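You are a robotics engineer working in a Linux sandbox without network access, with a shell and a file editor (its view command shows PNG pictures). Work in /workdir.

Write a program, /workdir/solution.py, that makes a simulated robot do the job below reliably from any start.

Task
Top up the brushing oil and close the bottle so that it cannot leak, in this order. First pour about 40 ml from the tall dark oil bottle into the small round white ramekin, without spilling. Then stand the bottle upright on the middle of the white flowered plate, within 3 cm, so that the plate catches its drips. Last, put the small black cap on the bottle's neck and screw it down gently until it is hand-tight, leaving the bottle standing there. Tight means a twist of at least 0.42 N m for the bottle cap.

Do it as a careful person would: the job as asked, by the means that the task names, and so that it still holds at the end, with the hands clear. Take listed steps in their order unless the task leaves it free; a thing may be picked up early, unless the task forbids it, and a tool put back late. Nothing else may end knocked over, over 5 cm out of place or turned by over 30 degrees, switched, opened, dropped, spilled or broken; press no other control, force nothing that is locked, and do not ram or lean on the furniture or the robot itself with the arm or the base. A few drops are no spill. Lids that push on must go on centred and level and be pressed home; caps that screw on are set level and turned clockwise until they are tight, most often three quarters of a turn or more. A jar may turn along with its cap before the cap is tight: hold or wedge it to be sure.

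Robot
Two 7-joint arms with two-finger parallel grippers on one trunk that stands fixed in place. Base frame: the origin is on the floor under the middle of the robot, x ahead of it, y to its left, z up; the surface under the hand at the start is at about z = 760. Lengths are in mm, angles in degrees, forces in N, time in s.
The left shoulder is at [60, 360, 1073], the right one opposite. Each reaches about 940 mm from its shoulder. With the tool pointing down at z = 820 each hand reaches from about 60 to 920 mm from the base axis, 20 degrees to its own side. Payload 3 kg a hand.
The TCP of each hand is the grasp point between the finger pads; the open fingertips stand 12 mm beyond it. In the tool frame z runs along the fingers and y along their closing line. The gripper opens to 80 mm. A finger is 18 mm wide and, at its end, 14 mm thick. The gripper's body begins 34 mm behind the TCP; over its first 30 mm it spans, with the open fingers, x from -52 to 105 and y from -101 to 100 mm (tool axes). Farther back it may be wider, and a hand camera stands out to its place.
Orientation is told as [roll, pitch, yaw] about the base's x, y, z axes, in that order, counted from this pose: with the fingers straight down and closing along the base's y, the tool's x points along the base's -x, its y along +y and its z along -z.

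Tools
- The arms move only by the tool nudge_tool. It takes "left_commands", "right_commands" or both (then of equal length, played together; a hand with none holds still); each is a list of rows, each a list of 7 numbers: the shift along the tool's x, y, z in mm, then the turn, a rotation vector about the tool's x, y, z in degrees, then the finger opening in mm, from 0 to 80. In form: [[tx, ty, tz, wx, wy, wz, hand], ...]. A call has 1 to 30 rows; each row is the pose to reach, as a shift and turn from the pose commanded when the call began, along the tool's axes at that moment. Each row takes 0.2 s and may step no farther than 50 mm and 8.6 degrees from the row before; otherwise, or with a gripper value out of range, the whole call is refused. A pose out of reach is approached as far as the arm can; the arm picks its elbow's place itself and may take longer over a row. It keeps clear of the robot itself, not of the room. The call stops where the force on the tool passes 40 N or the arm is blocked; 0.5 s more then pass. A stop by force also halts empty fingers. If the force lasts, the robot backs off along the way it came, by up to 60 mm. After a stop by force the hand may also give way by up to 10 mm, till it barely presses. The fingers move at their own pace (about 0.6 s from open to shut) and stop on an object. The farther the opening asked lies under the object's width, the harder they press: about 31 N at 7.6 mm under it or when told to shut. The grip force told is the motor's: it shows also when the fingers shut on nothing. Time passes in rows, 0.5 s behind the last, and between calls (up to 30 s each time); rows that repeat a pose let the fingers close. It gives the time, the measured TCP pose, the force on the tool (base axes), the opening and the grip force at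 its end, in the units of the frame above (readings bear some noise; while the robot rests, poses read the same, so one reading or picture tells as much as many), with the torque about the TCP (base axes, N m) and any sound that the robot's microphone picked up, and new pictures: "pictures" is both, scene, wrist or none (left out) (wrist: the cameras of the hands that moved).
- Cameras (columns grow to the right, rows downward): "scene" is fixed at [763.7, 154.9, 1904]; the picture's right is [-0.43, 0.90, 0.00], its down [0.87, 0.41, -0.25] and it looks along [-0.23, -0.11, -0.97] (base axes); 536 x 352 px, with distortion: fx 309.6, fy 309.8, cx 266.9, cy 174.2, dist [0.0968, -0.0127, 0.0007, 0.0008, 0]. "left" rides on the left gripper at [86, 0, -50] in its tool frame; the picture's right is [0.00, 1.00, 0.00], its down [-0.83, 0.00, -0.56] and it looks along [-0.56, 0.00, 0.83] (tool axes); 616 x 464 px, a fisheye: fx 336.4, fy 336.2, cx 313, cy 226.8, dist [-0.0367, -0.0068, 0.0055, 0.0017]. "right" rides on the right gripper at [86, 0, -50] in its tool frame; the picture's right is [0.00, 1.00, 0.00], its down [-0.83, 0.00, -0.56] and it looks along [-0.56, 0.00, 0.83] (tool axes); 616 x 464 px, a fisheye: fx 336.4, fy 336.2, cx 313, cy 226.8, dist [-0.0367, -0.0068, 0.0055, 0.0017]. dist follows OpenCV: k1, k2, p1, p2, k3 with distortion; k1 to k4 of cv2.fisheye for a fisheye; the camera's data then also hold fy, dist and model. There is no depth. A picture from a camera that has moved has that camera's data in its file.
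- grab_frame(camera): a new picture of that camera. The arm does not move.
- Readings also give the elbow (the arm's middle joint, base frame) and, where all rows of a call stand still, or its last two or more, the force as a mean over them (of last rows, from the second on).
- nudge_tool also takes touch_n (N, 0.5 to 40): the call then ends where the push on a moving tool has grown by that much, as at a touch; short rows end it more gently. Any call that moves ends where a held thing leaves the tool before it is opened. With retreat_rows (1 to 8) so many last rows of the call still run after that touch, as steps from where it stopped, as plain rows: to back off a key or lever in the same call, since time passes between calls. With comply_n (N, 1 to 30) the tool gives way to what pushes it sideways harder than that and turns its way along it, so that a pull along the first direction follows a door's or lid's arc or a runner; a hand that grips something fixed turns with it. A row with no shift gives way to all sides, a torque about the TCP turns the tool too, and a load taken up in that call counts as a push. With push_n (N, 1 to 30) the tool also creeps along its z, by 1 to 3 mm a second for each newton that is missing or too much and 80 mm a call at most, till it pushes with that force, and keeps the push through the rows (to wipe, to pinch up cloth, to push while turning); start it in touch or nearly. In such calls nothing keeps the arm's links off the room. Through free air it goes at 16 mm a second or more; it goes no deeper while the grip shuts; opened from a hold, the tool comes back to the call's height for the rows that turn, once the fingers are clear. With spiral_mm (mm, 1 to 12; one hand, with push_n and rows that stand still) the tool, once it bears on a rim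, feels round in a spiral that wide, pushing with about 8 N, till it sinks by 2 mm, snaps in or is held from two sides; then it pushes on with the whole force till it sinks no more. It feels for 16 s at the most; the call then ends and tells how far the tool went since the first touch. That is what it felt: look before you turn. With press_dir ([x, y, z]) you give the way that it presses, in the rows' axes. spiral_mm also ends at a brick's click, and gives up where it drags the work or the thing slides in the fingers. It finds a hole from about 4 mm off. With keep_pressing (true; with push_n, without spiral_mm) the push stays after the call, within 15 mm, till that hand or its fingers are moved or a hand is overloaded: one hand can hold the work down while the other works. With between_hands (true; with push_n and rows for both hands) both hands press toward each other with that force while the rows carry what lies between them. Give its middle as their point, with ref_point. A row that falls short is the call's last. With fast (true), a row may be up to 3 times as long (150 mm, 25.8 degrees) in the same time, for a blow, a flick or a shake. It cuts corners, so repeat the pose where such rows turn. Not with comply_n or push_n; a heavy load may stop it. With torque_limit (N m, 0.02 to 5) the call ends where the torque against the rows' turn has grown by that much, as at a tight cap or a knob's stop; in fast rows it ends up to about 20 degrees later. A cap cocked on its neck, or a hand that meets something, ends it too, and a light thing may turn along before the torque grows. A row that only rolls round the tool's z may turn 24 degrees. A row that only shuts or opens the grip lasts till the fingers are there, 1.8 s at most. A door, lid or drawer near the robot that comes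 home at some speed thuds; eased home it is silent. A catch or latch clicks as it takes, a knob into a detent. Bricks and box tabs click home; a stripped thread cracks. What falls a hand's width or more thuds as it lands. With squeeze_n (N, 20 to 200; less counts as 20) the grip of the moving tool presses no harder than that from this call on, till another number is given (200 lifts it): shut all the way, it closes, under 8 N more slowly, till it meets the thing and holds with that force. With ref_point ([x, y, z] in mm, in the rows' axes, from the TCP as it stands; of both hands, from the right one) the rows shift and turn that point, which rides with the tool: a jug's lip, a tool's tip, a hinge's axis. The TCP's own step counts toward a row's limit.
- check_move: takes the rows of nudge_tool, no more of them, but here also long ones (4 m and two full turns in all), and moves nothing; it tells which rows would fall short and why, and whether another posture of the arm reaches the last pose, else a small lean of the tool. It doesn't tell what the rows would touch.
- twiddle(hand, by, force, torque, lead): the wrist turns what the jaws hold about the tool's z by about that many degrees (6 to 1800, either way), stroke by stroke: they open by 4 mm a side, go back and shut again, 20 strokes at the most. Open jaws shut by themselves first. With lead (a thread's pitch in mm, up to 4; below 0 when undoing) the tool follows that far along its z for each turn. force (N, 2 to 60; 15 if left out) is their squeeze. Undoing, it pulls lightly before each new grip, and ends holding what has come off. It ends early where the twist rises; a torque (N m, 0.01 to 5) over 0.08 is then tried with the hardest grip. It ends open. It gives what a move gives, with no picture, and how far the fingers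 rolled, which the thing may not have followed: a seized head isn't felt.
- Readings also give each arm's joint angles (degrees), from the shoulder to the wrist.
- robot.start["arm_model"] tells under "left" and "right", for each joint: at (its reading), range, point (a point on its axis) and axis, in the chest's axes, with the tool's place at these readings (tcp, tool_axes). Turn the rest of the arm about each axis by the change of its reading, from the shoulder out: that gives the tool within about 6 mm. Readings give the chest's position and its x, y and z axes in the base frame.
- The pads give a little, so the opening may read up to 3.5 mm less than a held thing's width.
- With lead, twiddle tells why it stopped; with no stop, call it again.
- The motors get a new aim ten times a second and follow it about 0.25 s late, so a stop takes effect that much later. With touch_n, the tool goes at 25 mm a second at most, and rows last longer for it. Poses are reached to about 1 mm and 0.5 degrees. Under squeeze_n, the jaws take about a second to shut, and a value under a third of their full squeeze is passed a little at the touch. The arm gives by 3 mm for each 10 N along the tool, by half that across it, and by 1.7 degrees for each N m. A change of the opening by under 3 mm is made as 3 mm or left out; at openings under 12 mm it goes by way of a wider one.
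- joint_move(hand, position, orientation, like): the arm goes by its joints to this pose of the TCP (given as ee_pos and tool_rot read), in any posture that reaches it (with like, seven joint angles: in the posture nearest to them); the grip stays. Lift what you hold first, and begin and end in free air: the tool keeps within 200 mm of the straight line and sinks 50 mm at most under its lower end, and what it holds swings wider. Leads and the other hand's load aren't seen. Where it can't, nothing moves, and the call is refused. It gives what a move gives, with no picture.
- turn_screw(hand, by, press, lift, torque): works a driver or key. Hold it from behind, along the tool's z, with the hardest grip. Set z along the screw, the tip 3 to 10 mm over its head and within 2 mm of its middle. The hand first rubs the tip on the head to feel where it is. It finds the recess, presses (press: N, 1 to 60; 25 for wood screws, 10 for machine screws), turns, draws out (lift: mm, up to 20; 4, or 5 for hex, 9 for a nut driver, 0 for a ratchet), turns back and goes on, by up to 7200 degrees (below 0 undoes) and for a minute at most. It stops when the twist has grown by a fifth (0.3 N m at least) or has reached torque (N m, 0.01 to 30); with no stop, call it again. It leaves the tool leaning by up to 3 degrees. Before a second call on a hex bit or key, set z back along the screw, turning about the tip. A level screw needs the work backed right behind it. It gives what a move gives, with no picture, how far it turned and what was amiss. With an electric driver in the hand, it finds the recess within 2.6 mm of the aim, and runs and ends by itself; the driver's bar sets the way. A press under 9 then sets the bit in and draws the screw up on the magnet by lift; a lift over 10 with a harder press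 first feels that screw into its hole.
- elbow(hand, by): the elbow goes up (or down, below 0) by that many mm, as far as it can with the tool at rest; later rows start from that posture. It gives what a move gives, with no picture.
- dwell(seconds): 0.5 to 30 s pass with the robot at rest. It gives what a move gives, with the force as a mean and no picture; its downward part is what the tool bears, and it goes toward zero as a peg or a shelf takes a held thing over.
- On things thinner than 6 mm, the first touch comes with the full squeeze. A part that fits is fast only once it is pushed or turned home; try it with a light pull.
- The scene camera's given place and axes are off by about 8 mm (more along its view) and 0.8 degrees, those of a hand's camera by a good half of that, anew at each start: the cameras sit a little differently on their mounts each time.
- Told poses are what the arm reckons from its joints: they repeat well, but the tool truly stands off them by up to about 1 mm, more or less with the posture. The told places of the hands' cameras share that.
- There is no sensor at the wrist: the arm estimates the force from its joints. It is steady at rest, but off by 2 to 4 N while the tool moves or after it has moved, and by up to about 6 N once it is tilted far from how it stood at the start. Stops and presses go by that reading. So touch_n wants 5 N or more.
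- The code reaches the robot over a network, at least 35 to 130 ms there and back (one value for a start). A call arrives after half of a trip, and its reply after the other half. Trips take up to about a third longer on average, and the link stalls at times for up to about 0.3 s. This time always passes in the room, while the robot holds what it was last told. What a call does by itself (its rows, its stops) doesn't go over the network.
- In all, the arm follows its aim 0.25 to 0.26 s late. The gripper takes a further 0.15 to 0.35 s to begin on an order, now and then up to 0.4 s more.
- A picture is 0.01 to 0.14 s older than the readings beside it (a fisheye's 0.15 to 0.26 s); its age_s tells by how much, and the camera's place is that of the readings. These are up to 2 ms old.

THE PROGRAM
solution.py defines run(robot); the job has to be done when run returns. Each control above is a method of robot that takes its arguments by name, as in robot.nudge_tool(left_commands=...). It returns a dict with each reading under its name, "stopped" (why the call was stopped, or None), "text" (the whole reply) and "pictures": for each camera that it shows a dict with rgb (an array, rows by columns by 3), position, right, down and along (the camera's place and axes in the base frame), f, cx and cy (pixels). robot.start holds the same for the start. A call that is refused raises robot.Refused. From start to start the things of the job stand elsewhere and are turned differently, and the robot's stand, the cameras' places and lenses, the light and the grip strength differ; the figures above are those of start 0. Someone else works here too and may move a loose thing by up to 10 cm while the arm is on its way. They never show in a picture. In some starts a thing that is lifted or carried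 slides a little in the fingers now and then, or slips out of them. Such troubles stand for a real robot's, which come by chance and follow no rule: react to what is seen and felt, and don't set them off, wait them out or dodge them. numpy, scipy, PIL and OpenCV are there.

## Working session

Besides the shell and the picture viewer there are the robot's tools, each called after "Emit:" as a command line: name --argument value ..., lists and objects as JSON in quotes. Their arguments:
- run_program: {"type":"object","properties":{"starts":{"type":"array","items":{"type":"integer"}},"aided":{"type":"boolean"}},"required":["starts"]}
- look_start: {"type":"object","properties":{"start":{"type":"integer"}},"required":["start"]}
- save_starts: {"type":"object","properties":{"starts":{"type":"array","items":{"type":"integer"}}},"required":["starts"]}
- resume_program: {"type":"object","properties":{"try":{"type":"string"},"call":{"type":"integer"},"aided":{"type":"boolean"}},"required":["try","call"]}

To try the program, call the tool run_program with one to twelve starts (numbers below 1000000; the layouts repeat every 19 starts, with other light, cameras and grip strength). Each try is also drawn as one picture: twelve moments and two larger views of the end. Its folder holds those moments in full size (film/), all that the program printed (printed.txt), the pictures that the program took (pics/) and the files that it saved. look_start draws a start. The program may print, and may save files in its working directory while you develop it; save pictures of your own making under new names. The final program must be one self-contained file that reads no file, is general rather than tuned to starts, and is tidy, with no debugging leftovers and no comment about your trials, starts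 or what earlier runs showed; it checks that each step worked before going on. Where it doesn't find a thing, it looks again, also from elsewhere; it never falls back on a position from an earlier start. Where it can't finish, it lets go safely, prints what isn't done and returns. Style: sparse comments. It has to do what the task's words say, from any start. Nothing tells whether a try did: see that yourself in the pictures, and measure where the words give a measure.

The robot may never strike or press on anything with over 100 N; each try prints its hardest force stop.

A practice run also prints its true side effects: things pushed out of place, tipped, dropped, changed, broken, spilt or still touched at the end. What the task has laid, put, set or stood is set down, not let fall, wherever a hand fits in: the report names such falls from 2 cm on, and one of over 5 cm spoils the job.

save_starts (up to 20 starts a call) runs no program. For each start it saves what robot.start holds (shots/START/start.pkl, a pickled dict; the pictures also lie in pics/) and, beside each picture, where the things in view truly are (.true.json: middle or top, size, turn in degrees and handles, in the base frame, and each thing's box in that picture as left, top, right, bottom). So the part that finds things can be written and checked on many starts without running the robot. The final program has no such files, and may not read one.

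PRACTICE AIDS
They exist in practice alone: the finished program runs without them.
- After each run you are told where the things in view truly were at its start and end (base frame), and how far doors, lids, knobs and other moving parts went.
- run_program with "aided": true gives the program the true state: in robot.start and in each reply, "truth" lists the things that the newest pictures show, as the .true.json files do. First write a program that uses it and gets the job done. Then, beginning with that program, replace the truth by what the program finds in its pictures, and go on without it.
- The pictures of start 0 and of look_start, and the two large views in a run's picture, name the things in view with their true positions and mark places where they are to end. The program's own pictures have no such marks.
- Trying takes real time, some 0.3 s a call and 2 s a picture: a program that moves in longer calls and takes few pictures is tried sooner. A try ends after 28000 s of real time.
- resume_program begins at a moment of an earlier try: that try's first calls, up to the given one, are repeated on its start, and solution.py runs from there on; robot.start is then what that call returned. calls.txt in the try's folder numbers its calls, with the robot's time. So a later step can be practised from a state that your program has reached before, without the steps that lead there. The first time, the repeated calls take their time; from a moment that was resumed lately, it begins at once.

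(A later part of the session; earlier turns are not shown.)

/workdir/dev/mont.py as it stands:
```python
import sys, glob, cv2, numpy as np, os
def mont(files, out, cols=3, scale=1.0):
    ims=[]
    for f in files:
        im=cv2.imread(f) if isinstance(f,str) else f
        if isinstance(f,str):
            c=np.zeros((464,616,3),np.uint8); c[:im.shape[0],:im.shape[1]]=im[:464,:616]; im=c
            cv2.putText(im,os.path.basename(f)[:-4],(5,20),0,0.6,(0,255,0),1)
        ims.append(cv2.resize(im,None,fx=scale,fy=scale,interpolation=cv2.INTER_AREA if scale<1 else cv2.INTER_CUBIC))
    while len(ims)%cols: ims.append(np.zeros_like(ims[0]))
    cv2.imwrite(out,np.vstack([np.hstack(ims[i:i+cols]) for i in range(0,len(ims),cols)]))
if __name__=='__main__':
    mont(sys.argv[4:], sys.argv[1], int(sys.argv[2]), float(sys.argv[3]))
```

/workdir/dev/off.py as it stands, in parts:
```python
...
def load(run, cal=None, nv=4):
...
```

```bash
cd /workdir && head -c 28000 src/g_job.py
```

```text
# ---------------------------------------------------------------- the job

PORTION_ML = 40.0
TIGHT_NM = 0.6
THREAD_LEAD = 3.6
BOTTLE_WIDTH, CAP_WIDTH = 58.0, 32.5
TOURS = {"left": [((520, 200, 1220), 0, 25), ((740, 270, 1200), -85, 5), ((520, 300, 1170), -35, -15)],
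         "right": [((440, -330, 1220), 0, 25), ((700, -380, 1200), 75, 5), ((430, -430, 1150), 40, -15)]}
FINDERS = {"bottle": find_bottle, "plate": find_plate, "ramekin": find_ramekin, "cap": find_cap}


class Gauge:
    """Reads what was added to the ramekin off its far wall, from a camera that stands still."""

    RADIUS, HEIGHTS = 38.0, np.arange(4, 40, 0.2)

    def __init__(self, view, ramekin):
        angles = bearing(ramekin - view.place) + np.arange(-46, 47, 2.0)
        self.wall = ring(ramekin, self.RADIUS, angles)[:, None] + self.HEIGHTS[:, None] * UP
        self.level = self.HEIGHTS[np.argmax(np.median(self._rises(view), axis=0) * (self.HEIGHTS < 33))]
        self.zero = self._level(view)

    def _rises(self, view):
        blue = view.look_up(cv2.GaussianBlur(view.rgb[..., 2], (0, 0), 0.7), self.wall)[0]
        return ndimage.gaussian_filter1d(np.log(blue + 20), 3, axis=1, order=1)

    def _level(self, view):
        rises = self._rises(view) * (abs(self.HEIGHTS - self.level - 1) < 4.5)
        levels = np.sort(np.interp([peak(rise) for rise in rises], range(len(self.HEIGHTS)), self.HEIGHTS))
        self.level = levels[len(levels) // 4:-len(levels) // 4].mean()
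        return self.level

    def added(self, view):
        return (self._level(view) - self.zero) * np.pi * self.RADIUS ** 2 / 1000


class Job:
    def __init__(self, robot):
        self.rig = Rig(robot)
        self.places, self.origins, self.holds = {}, {}, {}
        self.bottle_yaw, self.poured, self.seat, self.screwed = 0.0, 0.0, None, 0.0
        self.carrier, self.state, self.lookout = "right", None, None

    @property
    def helper(self):
        return OTHER[self.carrier]

    # Looking

    def survey(self):
        rig = self.rig
        seen = {hand: [rig.first_views[hand]] for hand in HANDS}
        for hand in HANDS:
            for p, yaw, pitch in TOURS[hand]:
                rig.glide(hand, [(np.array(p, float), downward(yaw, pitch))], step=45, swing=8, rest=3)
                seen[hand].append(rig.look(hand))
        views = seen["left"] + seen["right"]
        corners = {hand: agreed_corners(seen[hand]) for hand in HANDS}
        fits = []
        for _ in range(3):
            fit_mounts(rig.mounts, corners, [fit for fit in fits if fit])
            fits = [self.note(name, FINDERS[name](views)) for name in ("bottle", "plate", "ramekin")]
        self.note("cap", find_cap(views))
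        self.note("mill", find_mill(views, self.places.get("bottle", np.zeros(3))))
        rig.clutter = Clutter(views, self.places)

    def note(self, name, fit):
        if fit:
            self.places[name] = fit.p
            if name == "bottle":
                self.bottle_yaw = fit.x[2]
        print("  note", name, fit and (fit.x, round(fit.support, 2), fit.count))
        return fit

    def refind(self, name, views):
        if name == "bottle":
            fit = fit_bottle(views, self.places[name], self.bottle_yaw + np.array([0, -8, 8]))
            if fit.support > 0.6:
                return self.note(name, fit)
        return self.note(name, FINDERS[name](views, around(self.places[name], 130)))

    def search(self, name):
        """Looks the table over patch by patch, nearest to the thing's last place first."""
        patches = np.array([(x, y, TABLE) for x in (780, 400) for y in (150, -100, -350)])
        views = []
        for patch in patches[np.argsort(norm(patches - self.places.get(name, patches[0])))]:
            self.watch(ring(patch, 170, range(0, 360, 45)), sights([20, 40], [450, 580]))
            views.append(self.rig.look(self.helper))
            if self.note(name, FINDERS[name](views[-2:], around(patch, 260))):
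                return
        raise Unfinished(f"the {name} was not found")

    def know(self, *names):
        for name in names:
            if name not in self.places:
                self.search(name)

    def balls(self, hand):
        return self.rig.balls(hand, self.holds.get(hand, STEADY).balls)

    def watch(self, points, options, path=None):
        """Brings the helper to see the points, out of the way of the carrier's coming path."""
        self.lookout = points, options, path
        now = self.balls(self.carrier)
        hold = self.holds.get(self.carrier, at_bottle(140, shape=BOTTLE_BALLS))
        swept = now[None] if path is None else self.rig.arms[self.carrier].balls(path, hold.balls)
        last = swept[-1]
        blockers = last[cdist(last[:, :3], points).min(1) > last[:, 3]]
        self.rig.watch(self.helper, points, options, now, swept.reshape(-1, 4), blockers)

    def watch_bottle(self, foot, heading, path=None):
        axis = foot + np.arange(0, BOTTLE_HEIGHT + BOTTLE_LIFT, 30.0)[:, None] * UP
        from_the_side = sights([45, 58], [400, 480], lambda azimuth: np.cos(np.radians(azimuth - heading)) ** 2)
        self.watch(np.r_[axis, ring(foot, 100, range(0, 360, 45))], from_the_side, path)

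    def observe(self, measure, view=None):
        """Measures in the helper's picture, from other sides if need be; None if it never works."""
        view = view or self.rig.look(self.helper)
        for _ in range(2):
            if result := measure(view):
                return result
            points, options, path = self.lookout
            failed = bearing(points.mean(0) - view.place)
            self.watch(points, [(a, z, d + 25, price + 3 * (abs(wrap(a - failed)) < 35)) for a, z, d, price in options], path)
            view = self.rig.look(self.helper)
        return measure(view)

    def has_moved(self, name, slack, view=None):
        before = self.places[name]
        if not self.observe(lambda view: self.refind(name, [view]), view):
            self.search(name)
            return True
        return norm(self.places[name] - before) > slack

    # Holding and letting go

    def holding(self, hand):
        return abs(self.rig.width(hand) - (BOTTLE_WIDTH if hand == self.carrier else CAP_WIDTH)) < 5

    def lift_off(self, name, hand, hold):
        self.holds[hand], self.origins[name] = hold, self.places.pop(name)

    def release(self, hand, opening=80.0):
        self.rig.grip(hand, opening)
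        self.holds.pop(hand, None)

    def set_down(self, name, hand, height, force):
        """Lowers what the hand holds until it bears on something, about that far below, and lets go."""
        stopped = self.holding(hand) and self.rig.shift(hand, -(height + 12) * UP, step=2.5, rest=0, touch_n=force)
        place, axes = self.holds[hand].thing(*self.rig.pose(hand))
        print("  set down", name, stopped and stopped[:90], place)
        on_plate = norm((place - self.places["plate"])[:2]) < 60
        self.places[name] = at_height(place, TABLE + PLATE_FLOOR * on_plate)
        if name == "bottle":
            self.bottle_yaw = bearing(axes[:, 0])
        self.release(hand, 80 if name == "bottle" else 60)

    def put_back(self, name, hand, routes, force):
        rig, hold, origin = self.rig, self.holds[hand], self.origins[name]
        state = hold.state(*rig.pose(hand))
        over = [p for p in (origin, self.places["plate"]) if norm((state[:3] - p)[:2]) < 25 and not state[4]]
        if self.holding(hand) and not over:
            plan = self.plan_from(hand, state, [Leg(routes(origin), hold, others=self.balls(OTHER[hand]))])
            rig.carry(hand, hold, plan.routes[0][:3], step=22, swing=4.5)
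        foot = hold.thing(*rig.pose(hand))[0][2] - MIDDLE * (name == "bottle")
        self.set_down(name, hand, foot - TABLE, force)

    def withdraw(self, hand):
        """Takes an empty hand out from among the things."""
        p, R = self.rig.aims[hand]
        back = -unit(at_height(R[:, 2], 0))
        if abs(R[2, 2]) < 0.3 and norm((p - self.places.get("bottle", p))[:2]) < 60:
            self.rig.glide(hand, [(p + 70 * back, R), (p + 90 * back + 60 * UP, R)], step=20)
        elif self.rig.clutter.gap(np.r_[p, 0][None, None])[0] < 60:
            self.rig.shift(hand, 90 * UP, step=20)

    def let_go(self):
        if self.helper in self.holds:
            self.put_back("cap", self.helper, cap_onto, 6)
        if self.carrier in self.holds and "bottle" not in self.places:
            self.put_back("bottle", self.carrier, bottle_over, 9)
        for hand in (self.helper, self.carrier):
            if self.rig.openings[hand] < 50:
                self.release(hand, 80 if hand == self.carrier else 52)
            self.withdraw(hand)

    def plan_from(self, hand, state, legs):
        """Plans the first leg, with an eye to as many of the later ones as can be had."""
        for count in range(len(legs), 0, -1):
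            if plan := self.rig.plan(hand, [(0.0, self.rig.joints(hand), state)], legs[:count]):
                print("  plan", count, len(legs), round(plan.cost, 2), plan.routes[0][-1])
                return plan
        raise Unfinished(f"there is no free way for the {hand} hand")

    # Taking the bottle

    def plate_legs(self, hold):
        return [Leg(bottle_over(self.places["plate"] + PLATE_FLOOR * UP), hold, ["bottle"]),
                Leg(single((-BOTTLE_LIFT, 0)), Hold(hold.offset, hold.R), ["bottle"]),
                Leg(single((0, 70), (60, 90)), STEADY, ["bottle"])]

    def pour_legs(self, hold):
        return [Leg(routes(self.rig.clutter), hold, ["bottle"]) for routes in (to_ramekin, tilt_back)] + self.plate_legs(hold)

    def plan_grasp(self, hands, holds, later_legs):
        """Squarely on two faces if that can be had; the hand that is nearer to the cap is spared."""
        rig, options = self.rig, []
        for skew in (0, 13, -13):
            for hand, (hold, price), quarter in itertools.product(hands, holds, range(0, 360, 90)):
                way = approach(upright(self.places["bottle"] + MIDDLE * UP, wrap(self.bottle_yaw + quarter + skew)))
                if abs(wrap(way[0][3] - bearing(way[0][:3] - rig.arms[hand].shoulder))) < 135:
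                    route = [*way, raised(way[-1], BOTTLE_LIFT)]
                    legs = [Leg(lambda _: [(route, price + 0.7 * (hand == "left"))], hold, ["bottle"]),
                            *later_legs(Hold(hold.offset, hold.R, BOTTLE_BALLS))]
                    if plan := rig.plan(hand, rig.starts(hand, way[:1], hold, 200), legs):
                        options.append((hand, hold, plan))
            if options:
                return min(options, key=lambda option: option[2].cost)
        raise Unfinished("no hand can get at the bottle")

    def take_bottle(self, hands, holds, later_legs):
        rig = self.rig
        for _ in range(5):
            hand, hold, plan = self.plan_grasp(hands, holds, later_legs)
            self.carrier, planned, yaw = hand, plan.routes[0][-2], self.bottle_yaw
            print("  grasp", hand, hold.offset[2] + MIDDLE, planned, round(plan.cost, 2))
            self.watch_bottle(self.places["bottle"], planned[3], plan.paths[0])
            rig.reach(hand, plan.paths[0][:1], self.balls(self.helper))
            behind = [plan.routes[0][0]]
            for step in range(1, 6):
                fit = self.refind("bottle", [rig.look(h) for h in (HANDS if step < 5 else [self.helper])])
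                state = upright(self.places["bottle"] + MIDDLE * UP, planned[3] + wrap(self.bottle_yaw - yaw, 90))
                if not fit or norm((state - planned)[:2]) > 9 or abs((state - planned)[3]) > 12:
                    break
                if step < 5:
                    behind.append(approach(state)[step])
                    rig.carry(hand, hold, behind[-1:], step=20, opening=80)
            else:
                rig.grip(hand, 0)
                if self.holding(hand):
                    self.holds[hand], self.state = hold, behind[-1]
                    return
                self.release(hand)
            rig.carry(hand, hold, behind[::-1])
            if not fit:
                self.has_moved("bottle", 0)
        raise Unfinished("the bottle could not be gripped")

    def pick_up_bottle(self, later_legs):
        self.know("bottle", "ramekin", "plate")
        for _ in range(5):
            self.take_bottle(HANDS, CARRY_HOLDS, later_legs)
            hand, hold, standing_state = self.carrier, self.holds[self.carrier], self.state
            self.lift_off("bottle", hand, Hold(hold.offset, hold.R, BOTTLE_BALLS))
            with suppress(Halted):
                if all(self.move_bottle([raised(standing_state, up)], step=15) or self.check_bottle() for up in (35, BOTTLE_LIFT)):
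                    return
            self.let_go()
            self.has_moved("bottle", 0)
        raise Unfinished("the bottle kept slipping")

    def move_bottle(self, route, step=22, rest=2):
        self.rig.carry(self.carrier, self.holds[self.carrier], route, step=step, swing=4.5, rest=rest)
        self.state = np.array(route[-1])

    def check_bottle(self, view=None):
        """Takes in how far the bottle has slid and swung in the fingers, and tells whether it is held well."""
        hand = self.carrier
        pose, hold = self.rig.pose(hand), self.holds[hand]
        axes, height = hold.thing(*pose)[1], hold.offset[2] + MIDDLE

        def place(x):
            swung = axes @ turn("y", x[3])
            return pose[0] + swung @ [x[1], x[2], -x[0]], swung @ turn("z", x[4])

        def measure(view):
            fits = []
            for slid in range(0, 70, 14):
                fits.append(Fit(BOTTLE, [view], place, [height + slid, 4, 0, 0, 0], [15, 2, 1, 4, 3], (12, 6, 3, 2)))
                if fits[-1].support > 0.85:
                    break
            fit = max(fits, key=lambda fit: fit.support)
            print("  held", fit.x, [round(f.support, 2) for f in fits], fit.count)
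            return fit if fit.support > 0.5 and fit.count > 40 else None

        fit = self.holding(hand) and self.observe(measure, view)
        if not fit:
            return False
        hold = self.holds[hand] = hold.refitted(*pose, fit.p + MIDDLE * fit.R[:, 2], fit.R @ turn("z", -fit.x[4]))
        return fit.x[0] < 158 and abs(np.degrees(np.arcsin(-hold.R[2, 2])) - 6) < 6

    # Pouring

    def pour(self):
        for _ in range(8):
            if self.poured > PORTION_ML - 4:
                return print(f"Poured {self.poured:.0f} ml.")
            if self.carrier not in self.holds:
                self.pick_up_bottle(self.pour_legs)
            plan = self.plan_from(self.carrier, self.state, self.pour_legs(self.holds[self.carrier]))
            ramekin, (azimuth, _, spin) = self.places["ramekin"], plan.routes[0][-1][3:]
            inside = ring(ramekin + 20 * UP, Gauge.RADIUS, range(0, 360, 30))
            facing_mouth = sights([40, 50], [230, 290], lambda a: (wrap(a - azimuth - 180) ** 2 / 65 ** 2 - 1) ** 2 / 3)
            self.watch(np.r_[inside, ring(ramekin + 80 * UP, 70, range(0, 360, 60))], facing_mouth, plan.paths[0])
            if self.has_moved("ramekin", 15):
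                continue
            self.move_bottle(plan.routes[0][:3])
            if self.has_moved("ramekin", 6):
                continue
            states = pour_states(self.rig.clutter, azimuth, spin)
            try:
                self.move_bottle(states[:1])
                self.check_bottle()
                if not self.has_moved("ramekin", 6):
                    self.trickle(states)
            finally:
                self.move_bottle([*states[POUR_TILTS < self.state[4]][::-1], above_ramekin(states)])
        raise Unfinished(f"only {self.poured:.0f} ml were poured")

    def trickle(self, states):
        """Tips the bottle bit by bit, going by the rise of the oil. Ends early if the ramekin moves."""
        rig, ramekin, before = self.rig, self.places["ramekin"], self.poured
        gauge = Gauge(rig.look(self.helper), ramekin)

        def tip(tilt, rest=0):
            self.move_bottle([[np.interp(tilt, POUR_TILTS, column) for column in states.T]], rest=rest)
            view = rig.look(self.helper)
            rim = Fit(RIM, [view], standing(TABLE), ramekin[:2], [10, 10], (5, 3))
            in_place = rim.support > 0.45 and norm(rim.p - ramekin) < 2
            if in_place:
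                self.poured = before + gauge.added(view)
            print("  tip", round(tilt, 2), rig.now["clock"], round(self.poured, 1), round(gauge.level, 2), round(rim.support, 2))
            return in_place

        tilt, readings = POUR_TILTS[0] + 2, []
        while tip(tilt):
            readings.append((rig.now["clock"], self.poured))
            (then, earlier), missing = readings[-3:][0], PORTION_ML - self.poured
            flow = (self.poured - earlier) / max(rig.now["clock"] - then, 1.0)
            if missing < 0.6 * flow:
                tip(tilt - 7, rest=10)
                return
            if self.poured - before < 1.5:
                tilt += np.interp(tilt, [72, 84], [1.8, 0.55])
            else:
                tilt += np.clip(0.12 * (np.clip(missing / 4, 2, 4) - flow), -0.5, 0.25)
            if tilt > POUR_TILTS[-1] or not self.holding(self.carrier):
                raise Unfinished(f"the bottle gave only {self.poured:.0f} ml")

    # Standing the bottle on the plate

    def bring_to_plate(self):
        for _ in range(6):
            plan = self.plan_from(self.carrier, self.state, self.plate_legs(self.holds[self.carrier]))
            above = plan.routes[0][-1]
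            self.watch_bottle(self.places["plate"], above[3], np.concatenate(plan.paths[:2]))
            if self.has_moved("plate", 15):
                continue
            self.move_bottle(plan.routes[0])
            for height in (45, 12):
                view = self.rig.look(self.helper)
                self.check_bottle(view)
                if self.has_moved("plate", 8, view):
                    self.move_bottle([above])
                    break
                self.move_bottle([upright(self.places["plate"] + (PLATE_FLOOR + MIDDLE + height) * UP, above[3])], step=12)
            else:
                return self.set_down("bottle", self.carrier, height + 5, 9)
        raise Unfinished("the plate did not stay put")

    def off_centre(self):
        fit = self.observe(lambda view: self.refind("bottle", [view]))
        if not fit:
            raise Unfinished("the bottle is not seen standing")
        return norm((fit.p - self.places["plate"])[:2])

    def stand_on_plate(self):
        if self.carrier not in self.holds:
            self.pick_up_bottle(self.plate_legs)
        self.bring_to_plate()
        if (off := self.off_centre()) > 20:
            raise Unfinished(f"the bottle stands {off:.0f} mm from the plate's middle")
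        print(f"The bottle stands {off:.0f} mm from the plate's middle.")

    # The cap

    def plan_cap(self, hand, others):
        rig, options = self.rig, [(HOPELESS, None, None)]
        seat = self.places["bottle"] + (BOTTLE_HEIGHT - SEAT_DEPTH) * UP
        above = [upright(self.places["cap"] + CAP_LIFT * UP, yaw) for yaw in range(-180, 180, 10)]
        for lean in (0, 10, -10, 18, -18, 26, 34, 40):
            hold = at_cap(lean)
            legs = [Leg(single((-CAP_LIFT, 0), (0, 0)), hold, ["cap"], others), Leg(cap_onto(seat), hold, ["cap"], others),
                    Leg(first_turn, at_cap(0), ["cap"], others)]
            if plan := rig.plan(hand, rig.starts(hand, above, hold, 6), legs):
                options.append((plan.cost + abs(lean) / 100, hold, plan))
        return min(options, key=lambda option: option[0])

    def steady_bottle(self, hand):
        rig = self.rig
        if hand != self.carrier:
            self.let_go()
        if hand in self.holds:
            return
        p, R = rig.pose(hand)
        if norm((p - self.places["bottle"])[:2]) < 15 and abs(R[2, 2]) < 0.3:
            rig.carry(hand, STEADY, [upright(self.places["bottle"] + MIDDLE * UP, bearing(R[:, 2]))], step=15)
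            rig.grip(hand, 0)
            self.holds[hand] = STEADY
        if not (hand in self.holds and self.holding(hand)):
            self.let_go()
            self.take_bottle([hand], [(STEADY, 0.0)], lambda hold: [])

    def pick_up_cap(self):
        rig = self.rig
        for _ in range(5):
            self.know("cap")
            self.watch(ring(self.places["cap"], 90, range(0, 360, 45)), sights([15, 35, 50], [330, 430, 560]))
            view = rig.look(self.helper)
            rig.clutter.carve([view])
            self.has_moved("cap", 0, view)
            costs = {hand: self.plan_cap(hand, NO_BALLS)[0] + (hand == self.carrier) for hand in HANDS}
            print("  cap costs", costs)
            self.steady_bottle(max(HANDS, key=costs.get) if min(costs.values()) < HOPELESS else self.carrier)
            hand, planned = self.helper, self.places["cap"]
            cost, hold, plan = self.plan_cap(hand, self.balls(self.carrier))
            if not plan:
                raise Unfinished("no hand can get at the cap")
            rig.reach(hand, plan.paths[0][:1], self.balls(self.carrier))
            above = plan.routes[0][0]
            print("  cap plan", hand, round(cost, 2), hold.offset, above, plan.state)
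            for height in (90, 35, 0):
                if not self.refind("cap", [rig.look(hand)]) or norm(self.places["cap"] - planned) > 12:
                    break
                rig.carry(hand, hold, [upright(self.places["cap"] + height * UP, above[3])], step=15, opening=60)
            else:
                rig.grip(hand, 0)
                self.lift_off("cap", hand, hold)
            with suppress(Halted):
                rig.carry(hand, hold, [above], step=20)
                if hand in self.holds and self.check_cap():
                    return
            if hand in self.holds:
                self.put_back("cap", hand, cap_onto, 6)
            rig.carry(hand, hold, [above], step=20)
        raise Unfinished("the cap could not be picked up")

    def check_cap(self):
        """Takes in how the cap sits in the fingers, and tells whether it is held well."""
        hand = self.helper
        pose, hold = self.rig.pose(hand), self.holds[hand]
        foot, axes = hold.thing(*pose)
        fit = Fit(CAP, [self.rig.look(hand)], lambda x: (foot + axes @ x, axes), [0, 0, 0], [2, 0.3, 3], (6, 3, 2, 2))
        print("  cap held", fit.x, round(fit.support, 2), fit.count, self.rig.width(hand))
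        if fit.support > 0.7:
            self.holds[hand] = hold.refitted(*pose, fit.p, axes)
        return self.holding(hand) and self.holds[hand].offset[2] < 23

    def seat_cap(self):
        rig, hand = self.rig, self.helper
        hold, others = self.holds[hand], self.balls(self.carrier)
        neck = self.places["bottle"] + BOTTLE_HEIGHT * UP
        legs = [Leg(cap_onto(neck - SEAT_DEPTH * UP), hold, (), others), Leg(first_turn, at_cap(0), (), others)]
        route = self.plan_from(hand, hold.state(*rig.pose(hand)), legs).routes[0]
        rig.carry(hand, hold, route[:-1])
        for _ in range(3):
            self.check_cap()
            self.refind("bottle", [rig.look(hand)])
            hold, neck = self.holds[hand], at_height(self.places["bottle"], neck[2])
            rig.carry(hand, hold, [upright(neck + 8 * UP, route[-1][3])], step=10)
            rig.shift(hand, -(SEAT_DEPTH + 14) * UP, step=1.5, rest=0, touch_n=6)
            touched = hold.thing(*rig.pose(hand))[0]
            rig.shift(hand, 0.0, rest=4, push_n=8, spiral_mm=6, press_dir=(-UP @ rig.aims[hand][1]).tolist())
            foot = hold.thing(*rig.pose(hand))[0]
            print("  seat", touched - neck, foot - neck)
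            if not self.holding(hand):
                break
            if max(neck[2], touched[2]) - foot[2] > SEAT_DEPTH / 2:
                self.seat = upright(at_height(foot, neck[2] - SEAT_DEPTH), route[-1][3])
                return self.release(hand, 52)
            rig.carry(hand, hold, route[-2:-1], step=10)
        raise Unfinished("the cap would not go onto the neck")

    def screw_cap(self):
        rig, hand, hold = self.rig, self.helper, at_cap(0)
        route = self.plan_from(hand, self.seat, [Leg(first_turn, hold, (), self.balls(self.carrier))]).routes[0]
        rig.carry(hand, hold, route[:2], swing=8)
        rig.grip(hand, 0)
        if not self.holding(hand):
            raise Unfinished("the cap is not on the neck")
        before = rig.pose(hand)
        stopped = rig.carry(hand, hold, route[1:], swing=8, push_n=6, torque_limit=0.35)
        self.screwed = to_rotvec(before[1].T @ rig.pose(hand)[1])[2]
        print("  first", stopped, self.screwed, rig.pose(hand)[0] - before[0], rig.now[f"{hand}_contact_force"])
        stopped = rig.call("twiddle", hand, by=720, force=25, torque=TIGHT_NM, lead=THREAD_LEAD)
        rig.openings[hand] = 52.0
        print("  twiddle", stopped, {k: v for k, v in rig.now.items() if not k.startswith(("left_", "right_", "text", "chest", "truth"))})
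        print("  sank", rig.pose(hand)[0] - before[0])
        rig.look(hand)

    def close_bottle(self):
        self.pick_up_cap()
        self.seat_cap()
        self.screw_cap()

    def step_back(self):
        self.let_go()
        for hand in (self.helper, self.carrier):
            with suppress(Unfinished):
                self.rig.reach(hand, [self.rig.arms[hand].at], self.balls(OTHER[hand]))


def run(robot):
    job = Job(robot)
    steps = {"pour the oil": job.pour, "stand the bottle on the plate": job.stand_on_plate, "screw on the cap": job.close_bottle}
    job.survey()
    setbacks = []
    while steps and len(setbacks) < 4:
        name = next(iter(steps))
        try:
            steps[name]()
            del steps[name]
        except Unfinished as setback:
            setbacks.append(setback)
            print("Setback:", setback)
            with suppress(Unfinished):
                job.let_go()
    with suppress(Unfinished):
        job.step_back()
    print(f"Not done: {'; '.join(steps)} ({setbacks[-1]})." if steps else "Done.")
```

```bash
cd /workdir && tail -c +28001 src/g_job.py
```

```text
(no output)
```

```bash
cd /workdir && ls; ls runs | tail -8; cat dev/rep.py dev/fake.py dev/logger.py dev/build.sh; cat runs/017_start4/debug.txt | grep -v "  tip" | cut -c1-200; cat runs/017_start4/printed.txt
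```

```text
__pycache__
dev
pics
runs
shots
solution.py
src
start0
tmp
013_start14
013_start17
013_start18
014_start0
015_start0
016_start0
017_start13
017_start4
exec(open('/workdir/dev/off.py').read())
class Replay:
    class Refused(Exception): pass
    def __init__(s,run):
        s.log=pickle.load(open(f'/workdir/runs/{run}/log.pkl','rb')); s.start=s.log[0][2]; s.i=0
    def __getattr__(s,name):
        def call(**kw):
            s.i+=1; n,k,o=s.log[s.i]; assert n==name,(s.i,n,name); return o
        return call
class Run:
    def __init__(s,run):
        s.r=Replay(run); s.log=s.r.log; s.job=Job(s.r); s.rig=s.job.rig
        f=f'/workdir/runs/{run}/survey.pkl'
        if os.path.exists(f):
            m,pl,bare,yaw=pickle.load(open(f,'rb'))
            for h in HANDS: s.rig.mounts[h][:]=m[h]
            s.job.places.update(pl); s.job.bottle_yaw=yaw; s.rig.clutter=Clutter([],s.job.places); s.rig.clutter.bare=bare; s.rig.clutter.carve([])
        else:
            s.job.survey(); pickle.dump((s.rig.mounts,s.job.places,s.rig.clutter.bare,s.job.bottle_yaw),open(f,'wb'))
    def now(s,i):
        while not (isinstance(s.log[i][2],dict) and 'left_ee_pos' in s.log[i][2]): i-=1
        return s.log[i][2]
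    def view(s,i):
        s.rig.now=s.now(i); s.r.i=i-1; v=s.rig.look(s.log[i][1]['camera']); v.i=i; return v
    def truth(s,i,name):
        for t in s.log[i][2].get('truth') or []:
            if name in t['name']: return t
def show(v,solid=None,p=None,R=np.eye(3),gain=1.3):
    im=np.clip(255*(bgr(v)/255.)**(1/gain),0,255).astype(np.uint8)
    if solid: dots(im,solid.outline(v,p,R)[1])
    cv2.putText(im,f"{v.i} {v.name}",(5,20),0,0.6,(0,255,0),1)
    return im
exec(open('dev/off.py').read())
def fake_rig(k):
    d=pickle.load(open(f'tmp/lay{k}.pkl','rb'))
    class Rb:
        start=d['start']
        def grab_frame(s,camera): return s.start
    rig=Rig(Rb()); rig.now=d['now']
    c=Clutter.__new__(Clutter); c.places=d['places']; c.distance=d['distance']; c.corner=d['corner']; c.heights=d['heights']; rig.clutter=c
    c.places['cap']=c.places['mill']+[30,-110,0]
    return rig,d['yaw']


import pickle as _pickle, time as _time, traceback as _tb
np.set_printoptions(precision=1, suppress=True, linewidth=200)
class _Proxy:
    def __init__(s, r): s._r, s.start, s.Refused, s.log = r, r.start, r.Refused, [('start', {}, dict(r.start))]
    def __getattr__(s, name):
        def call(**kw):
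            try: out = getattr(s._r, name)(**kw)
            except s.Refused as e:
                s.log.append((name, kw, str(e))); raise
            s.log.append((name, kw, dict(out))); return out
        return call
_run = run
def run(robot):
    import builtins
    p = _Proxy(robot); lines = []; t0 = _time.time()
    def _print(*a):
        line = ' '.join(map(str, a)); lines.append(f"[{len(p.log)-1}] {line}")
        if not line.startswith('  '): builtins.print(line)
    globals()['print'] = _print
    try: _run(p)
    except Exception: builtins.print(_tb.format_exc()[-900:])
    finally:
        _pickle.dump(p.log, open('log.pkl', 'wb')); open('debug.txt', 'w').write('\n'.join(lines) + '\n')
        builtins.print('real', round(_time.time() - t0))
cd /workdir; cat src/*.py > solution.py; [ "$1" = final ] || cat dev/logger.py >> solution.py; python3 -m py_compile solution.py && wc -l solution.py
[14]   note bottle (array([733.7, -16. ,  71.2]), 0.83, 851)
[14]   note plate (array([515.9, -35.6]), 0.87, 401)
[14]   note ramekin (array([ 311.6, -169.2]), 0.89, 335)
[14]   note bottle (array([735.3, -16.6,  71.9]), 0.95, 976)
[14]   note plate (array([516.5, -36.4]), 1.0, 457)
[14]   note ramekin (array([ 311.5, -170.6]), 0.95, 360)
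[14]   note bottle (array([735.4, -16.7,  71.7]), 0.95, 965)
[14]   note plate (array([516.4, -36.6]), 1.0, 456)
[14]   note ramekin (array([ 311.2, -170.9]), 0.94, 356)
[14]   note cap (array([799.9,  81. ]), 0.85, 252)
[14]   note mill (array([770.5, 191. ]), 0.76, 609)
[14]   grasp right 134.0 [735.4 -16.7 913.  -18.3   0.    0. ] 0.91
[23]   note bottle (array([736.5, -15.7,  71.9]), 0.89, 378)
[26]   note bottle (array([736.4, -15.3,  72.1]), 0.84, 335)
[29]   note bottle (array([736.3, -15. ,  73.1]), 0.83, 281)
[32]   note bottle (array([736.6, -14.2,  75.1]), 0.82, 266)
[34]   note bottle (array([735.6, -18.3,  73.2]), 0.86, 160)
[37]   held [137.4   4.6  -3.6   0.2  -2.2] [0.9] 167
[39]   held [135.2   4.1  -1.7  -0.   -2.1] [0.89] 171
[39]   plan 5 5 0.69 [ 434.2  -67.7  867.3 -140.    98.     0. ]
[47]   note ramekin None
[52]   note ramekin (array([ 311.3, -172.8]), 0.98, 62)
[55]   note ramekin (array([ 312. , -171.4]), 0.98, 62)
[57]   held [126.9   4.8  -2.2  -0.7  -1.1] [0.72, 0.74, 0.81, 0.81, 0.69] 109
[58]   note ramekin (array([ 312.1, -171.1]), 0.98, 62)
[132] Poured 39 ml.
[132]   plan 3 3 0.04 [ 516.4  -36.6 1043.   -45.     0.     0. ]
[132] Setback: the left arm found no free way
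[132]   plan 1 1 0.13 [ 735.6  -18.3 1038.     0.     0.     0. ]
[136]   set down bottle stopped in row 20 (right hand): the force on the tool changed by as much as was asked; the [737.5 -18.1 921.7]
[138]   grasp right 134.0 [737.5 -18.1 913.   -0.3   0.    0. ] 0.23
[147]   note bottle (array([737.1, -15. ,  -1.8]), 0.78, 329)
[150]   note bottle (array([737. , -14.5,  -1.6]), 0.79, 309)
[153]   note bottle (array([736.9, -14.1,  -0.9]), 0.75, 250)
[156]   note bottle (array([737. , -14.2,  -1.2]), 0.83, 266)
[158]   note bottle (array([737.5, -17.3,  -0.7]), 0.79, 137)
[161]   held [137.2   5.4  -3.8   0.2  -0.5] [0.9] 164
[163]   held [134.6   5.1  -1.8   0.    1. ] [0.87] 163
[163]   plan 3 3 0.08 [ 516.4  -36.6 1043.   -45.     0.     0. ]
[166]   note plate (array([515.8, -38.8]), 0.83, 50)
[168]   held [135.8   5.3  -3.5  -0.2  -1. ] [0.97] 172
[168]   note plate (array([517.3, -37.7]), 0.88, 53)
[170]   held [137.8   5.8  -4.6   0.   -1.4] [0.98] 170
[170]   note plate (array([517.9, -37.7]), 0.93, 39)
[172]   set down bottle stopped in row 9 (right hand): the force on the tool changed by as much as was asked; the  [518.5 -38.5 914.7]
[174]   note bottle (array([519.5, -35.1, -43.6]), 0.95, 163)
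[174] The bottle stands 3 mm from the plate's middle.
[177]   note cap None
[180]   note cap (array([800.3,  79.2]), 1.0, 46)
[180]   cap costs {'left': np.float64(0.8865029732511838), 'right': 1001.0}
[184]   cap plan left 1.25 [ 0.   0.  17.2] [ 800.3   79.2  960.  -140.     0.     0. ] [ 519.5  -35.1 1061.   -90.     0.     0. ]
[185]   note cap (array([801.1,  80.1]), 1.0, 62)
[187]   note cap (array([800.9,  80.5]), 1.0, 67)
[189]   note cap (array([800.7,  80.1]), 1.0, 66)
[193]   cap held [  0.2   0.8 -12.6] 0.97 31 31.6
[196]   set down cap it fell short [800.6  77.7 765. ]
[201]   note cap (array([799.6,  77.7]), 1.0, 48)
[201]   cap costs {'left': np.float64(0.8658676844929449), 'right': 1001.0}
[203]   cap plan left 1.22 [ 0.   0.  17.2] [ 799.6   77.7  960.  -140.     0.     0. ] [ 519.5  -35.1 1061.  -100.     0.     0. ]
[204]   note cap (array([800.8,  79.1]), 1.0, 62)
[206]   note cap (array([800.7,  78.7]), 1.0, 67)
[208]   note cap (array([800.6,  79.4]), 1.0, 67)
[209] Setback: the left arm was stopped: it fell short
[215]   note cap (array([799.1,  79.3]), 1.0, 44)
[215]   cap costs {'left': np.float64(0.8763922970748084), 'right': 1001.0}
[215]   grasp right 188.0 [519.5 -35.1 918.  -43.6   0.    0. ] 0.02
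[221]   note bottle (array([520.7, -33.7, -44.8]), 0.76, 298)
[224]   note bottle (array([521. , -33.4, -45.5]), 0.84, 371)
[227]   note bottle (array([520.9, -33.4, -45.2]), 0.86, 340)
[230]   note bottle (array([521.1, -33.5, -46.5]), 0.88, 300)
[232]   note bottle (array([519.1, -36.6, -44.2]), 0.87, 157)
[235]   cap plan left 1.25 [ 0.   0.  17.2] [ 799.1   79.3  960.  -140.     0.     0. ] [ 519.1  -36.6 1061.  -100.     0.     0. ]
[236]   note cap (array([801.4,  78.4]), 1.0, 62)
[238]   note cap (array([800.9,  78.6]), 1.0, 66)
[240]   note cap (array([800.6,  78.5]), 1.0, 67)
[241] Setback: the left arm was stopped: it fell short
[248]   note cap (array([799.2,  80.5]), 1.0, 45)
[248]   cap costs {'left': np.float64(0.8718871775235946), 'right': 1001.0}
[248]   grasp right 188.0 [519.1 -36.6 918.  -44.2   0.    0. ] 0.02
[254]   note bottle (array([520.4, -33.8, -43.2]), 0.75, 289)
[257]   note bottle (array([521.1, -33. , -46.1]), 0.88, 392)
[260]   note bottle (array([521.1, -33. , -45.2]), 0.85, 335)
[263]   note bottle (array([521. , -32.8, -45.8]), 0.84, 286)
[265]   note bottle (array([518.9, -35.8, -44.4]), 0.87, 157)
[270]   cap plan left 1.27 [ 0.   0.  17.8] [ 799.2   80.5  960.  -140.     0.     0. ] [ 518.9  -35.8 1061.  -100.     0.     0. ]
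[271]   note cap (array([801.1,  77.7]), 1.0, 62)
[273]   note cap (array([800.4,  78.5]), 1.0, 64)
[274] Setback: the left arm was stopped: it fell short
[284] Not done: screw on the cap (the left arm was stopped: it fell short).
Poured 39 ml.
Setback: the left arm found no free way
The bottle stands 3 mm from the plate's middle.
Setback: the left arm was stopped: it fell short
Setback: the left arm was stopped: it fell short
Setback: the left arm was stopped: it fell short
Not done: screw on the cap (the left arm was stopped: it fell short).
real 707
```

View /workdir/runs/017_start4/film.png

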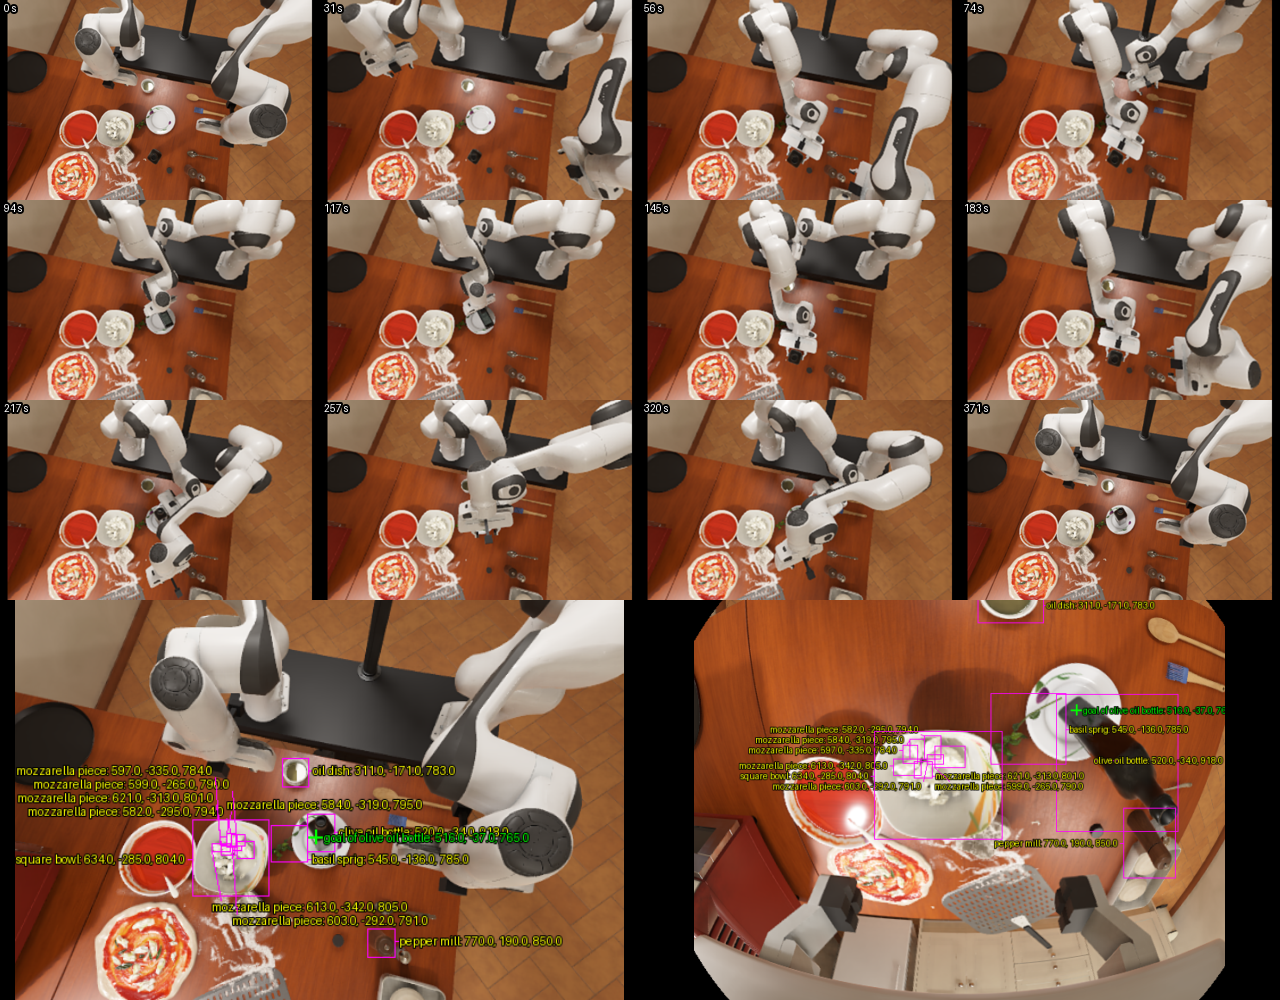

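```bash
cd /workdir && cat dev/off.py; cat > dev/dump.py <<'E'
import pickle,sys,numpy as np
np.set_printoptions(precision=1,suppress=True,linewidth=200)
log=pickle.load(open(f'/workdir/runs/{sys.argv[1]}/log.pkl','rb'))
a,b=int(sys.argv[2]),int(sys.argv[3])
for i in range(a,min(b+1,len(log))):
    n,k,o=log[i]
    if isinstance(o,str): print(i,n,'REFUSED',o[:200]); continue
    if n=='grab_frame': print(i,'pic',k['camera']); continue
    h=k.get('hand') or ('left' if 'left_commands' in k else 'right')
    rows=k.get(h+'_commands'); opts={x:y for x,y in k.items() if not x.endswith('commands') and x not in('hand','position','orientation','like')}
    print(i,n[:6],h[0],o['clock'],(len(rows),np.array(rows[-1])) if rows else '',opts or '','->',o[h+'_ee_pos'],o[h+'_tool_rot'],'F',o[h+'_contact_force'],'w',o[h+'_gripper_width'],'q',np.round(o[h+'_joint angles']).astype(int),(o['stopped'] or '')[:150])
E
python3 dev/dump.py 017_start4 184 212
```

```text
import glob, pickle, time, sys, os
for f in sorted(glob.glob('/workdir/src/[a-y]*.py')): exec(compile(open(f).read(), f, 'exec'))
sys.path.insert(0,'/workdir/dev')
from mont import mont
np.set_printoptions(precision=2, suppress=True, linewidth=200)
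def load(run, cal=None, nv=4):
    log = pickle.load(open(f'/workdir/runs/{run}/log.pkl','rb')); own=cal is None; cal = cal or {n:np.zeros(6) for n in (*HANDS,'scene')}; views=[]; truth={}; last=None
    for tag,o in log:
        if 'clock' in o: last=o
        for t in o.get('truth') or []: truth[t['name']]=t
        for n,p in o.get('pictures',{}).items():
            v=View(n,p,cal[n],last); v.tag=tag; v.truth=dict(truth); v.o=last; views.append(v)
    if own:
        use={h:[v for v in views if v.name==h and v.opening>79][:nv] for h in HANDS}
        corners={h:agreed_corners(use[h]) for h in HANDS}
        fit_mounts(cal,corners); use=use['left']+use['right']
        for _ in range(2): fit_mounts(cal,corners,[f for f in (find_plate(use),find_ramekin(use),find_bottle(use)) if f])
    return cal,views,truth
def bgr(v): return np.ascontiguousarray(v.rgb[...,::-1]).astype(np.uint8)
def dots(im,px,col=(0,255,0),s=1,o=(0,0)):
    for u,w in np.reshape(px,(-1,2)):
        if np.isfinite(u) and abs(u)<5000 and abs(w)<5000: cv2.circle(im,(int(((u-o[0]+.5)*s-.5)*16),int(((w-o[1]+.5)*s-.5)*16)),12,col,-1,cv2.LINE_AA,4)
    return im
def crop(v,c,r,s,gain=1):
    o=np.round(c).astype(int)-r
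    im=cv2.warpAffine(np.clip(255*(bgr(v)/255.)**(1/gain),0,255).astype(np.uint8),np.float32([[s,0,(-o[0]+.5)*s-.5],[0,s,(-o[1]+.5)*s-.5]]),(int(2*r*s),int(2*r*s)),flags=cv2.INTER_CUBIC)
    return im,o
184 joint_ l 217.2   -> [800.2, 78.6, 977.2] [0.2, 25.8, -139.9] F [0.0, -1.0, -0.1] w 80.1 q [ 18  46  11  68 -36  60 -98] 
185 pic left
186 nudge_ l 219.9 (10, array([-46.4,  -0.9,  99.8,   0.2,   0.2,   0.1,  60. ]))  -> [801.4, 81.1, 867.4] [-0.1, 26.0, -140.0] F [0.1, -1.1, 0.1] w 60.0 q [ 19  54   8  69 -40  52 -93] 
187 pic left
188 nudge_ l 222.4 (6, array([-24.9,   0.3,  49.3,  -0.1,   0. ,  -0. ,  60. ]))  -> [801.1, 80.1, 812.4] [-0.2, 26.1, -140.1] F [0.2, -0.8, 0.1] w 60.0 q [  7  64  28  65 -62  56 -85] 
189 pic left
190 nudge_ l 224.5 (5, array([-15.7,   0.1,  31.3,  -0. ,   0. ,  -0. ,  60. ]))  -> [800.5, 80.3, 789.0] [-0.2, 26.0, -140.1] F [0.2, -1.7, 0.0] w 60.0 q [ -5  78  56  63 -89  68 -81] 
191 nudge_ l 226.4 (4, array([0., 0., 0., 0., 0., 0., 0.]))  -> [800.4, 80.3, 788.8] [-0.2, 26.0, -140.1] F [0.2, -1.6, 0.1] w 31.6 q [ -5  78  55  63 -89  68 -81] 
192 nudge_ l 229.6 (13, array([  86.8,    0.5, -180.2,   -0. ,    0. ,   -0. ,    0. ]))  -> [800.0, 79.0, 988.4] [-0.1, 26.2, -140.1] F [1.1, -0.2, 0.0] w 31.6 q [ -8  62  62  65 -79  80 -89] 
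193 pic left
194 nudge_ l 236.2 (30, array([-32.8,   0.1,  66.7,   0. ,   0. ,   0. ,   0. ])) {'touch_n': 6} -> [800.7, 79.1, 914.3] [-0.1, 26.2, -140.1] F [1.1, -1.8, 0.5] w 31.6 q [ -8  66  60  67 -82  75 -85] 
195 nudge_ l 242.8 (30, array([-32.8,   0.1,  66.7,   0. ,   0. ,   0. ,   0. ])) {'touch_n': 6} -> [800.2, 79.3, 839.8] [-0.1, 26.2, -140.1] F [0.4, -2.2, 0.6] w 31.6 q [ -6  72  56  66 -86  71 -82] 
196 nudge_ l 247.3 (25, array([-27.3,   0.1,  55.6,   0. ,   0. ,   0. ,   0. ])) {'touch_n': 6} -> [800.2, 78.4, 794.8] [-0.1, 26.2, -140.1] F [0.0, -1.6, 0.2] w 31.6 q [ -5  77  56  63 -89  69 -81] 
197 nudge_ l 249.1 (4, array([ 0.,  0.,  0.,  0.,  0.,  0., 60.]))  -> [800.2, 78.4, 794.9] [-0.1, 26.2, -140.1] F [0.0, -1.6, 0.3] w 59.7 q [ -5  77  56  63 -89  69 -81] 
198 nudge_ l 252.0 (12, array([  81. ,   -0.8, -163.4,   -0.1,   -0.2,   -0.1,   60. ]))  -> [800.1, 79.7, 977.1] [-0.1, 26.2, -140.1] F [1.2, -0.7, 0.8] w 59.7 q [ -8  62  62  66 -79  79 -88] 
199 joint_ l 255.2   -> [643.3, -109.6, 1186.6] [18.7, 34.4, -154.9] F [-0.6, -1.7, 0.8] w 59.7 q [-10  40  76  85 -75  67 -86] 
200 joint_ l 257.3   -> [631.7, 15.2, 1207.4] [0.1, 39.4, -160.0] F [0.5, -1.3, -0.2] w 59.7 q [-29  28  83  96 -68  76 -94] 
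201 pic left
202 joint_ l 263.1   -> [618.8, -7.9, 1254.7] [13.1, 26.0, -133.0] F [0.0, -0.4, 0.6] w 59.7 q [ -1  15  48  84 -38  75 -85] 
203 joint_ l 264.9   -> [800.0, 77.5, 976.8] [0.0, 25.8, -139.9] F [0.0, -1.6, -0.1] w 59.7 q [ 15  47  16  68 -41  62 -96] 
204 pic left
205 nudge_ l 267.6 (10, array([-46.2,  -0.7,  99.4,  -0. ,   0.2,   0.1,  60. ]))  -> [800.4, 78.8, 867.9] [0.1, 25.8, -139.9] F [2.0, -1.5, 0.9] w 59.7 q [ 16  55  14  69 -44  53 -91] 
206 pic left
207 nudge_ l 270.1 (6, array([-24.1,   0.1,  50.3,   0.1,   0.2,   0.1,  60. ]))  -> [801.1, 79.2, 812.0] [0.3, 26.4, -139.9] F [2.1, -1.4, -0.9] w 59.7 q [  6  64  30  65 -64  57 -84] 
208 pic left
209 nudge_ l 270.9 (5, array([-15. ,  -0.5,  31.6,   0. ,   0. ,   0. ,  60. ]))  -> [801.2, 79.3, 810.5] [0.3, 26.4, -139.9] F [2.5, -0.8, 1.3] w 59.7 q [  6  65  30  65 -64  57 -84] 
210 nudge_ l 272.9 (7, array([ 40. ,   0.4, -80.6,   0. ,   0. ,   0. ,  60. ]))  -> [801.7, 78.9, 900.6] [-0.2, 26.6, -140.1] F [0.6, -1.7, -0.1] w 59.7 q [  5  56  33  68 -60  62 -88] 
211 nudge_ r 274.6 (4, array([ 0.,  0.,  0.,  0.,  0.,  0., 80.]))  -> [515.9, -31.4, 952.9] [-143.5, 90.0, -8.9] F [3.6, -5.5, 2.3] w 80.1 q [ 57  32   1 114 -79  98 -33] 
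212 nudge_ r 277.2 (10, array([ 60.,  -0., -90.,   0.,   0.,   0.,  80.]))  -> [452.4, 31.9, 1012.5] [-143.9, 90.0, -9.3] F [4.2, -3.7, 4.3] w 80.1 q [ 63  29   5 109 -74 107 -39] 
```

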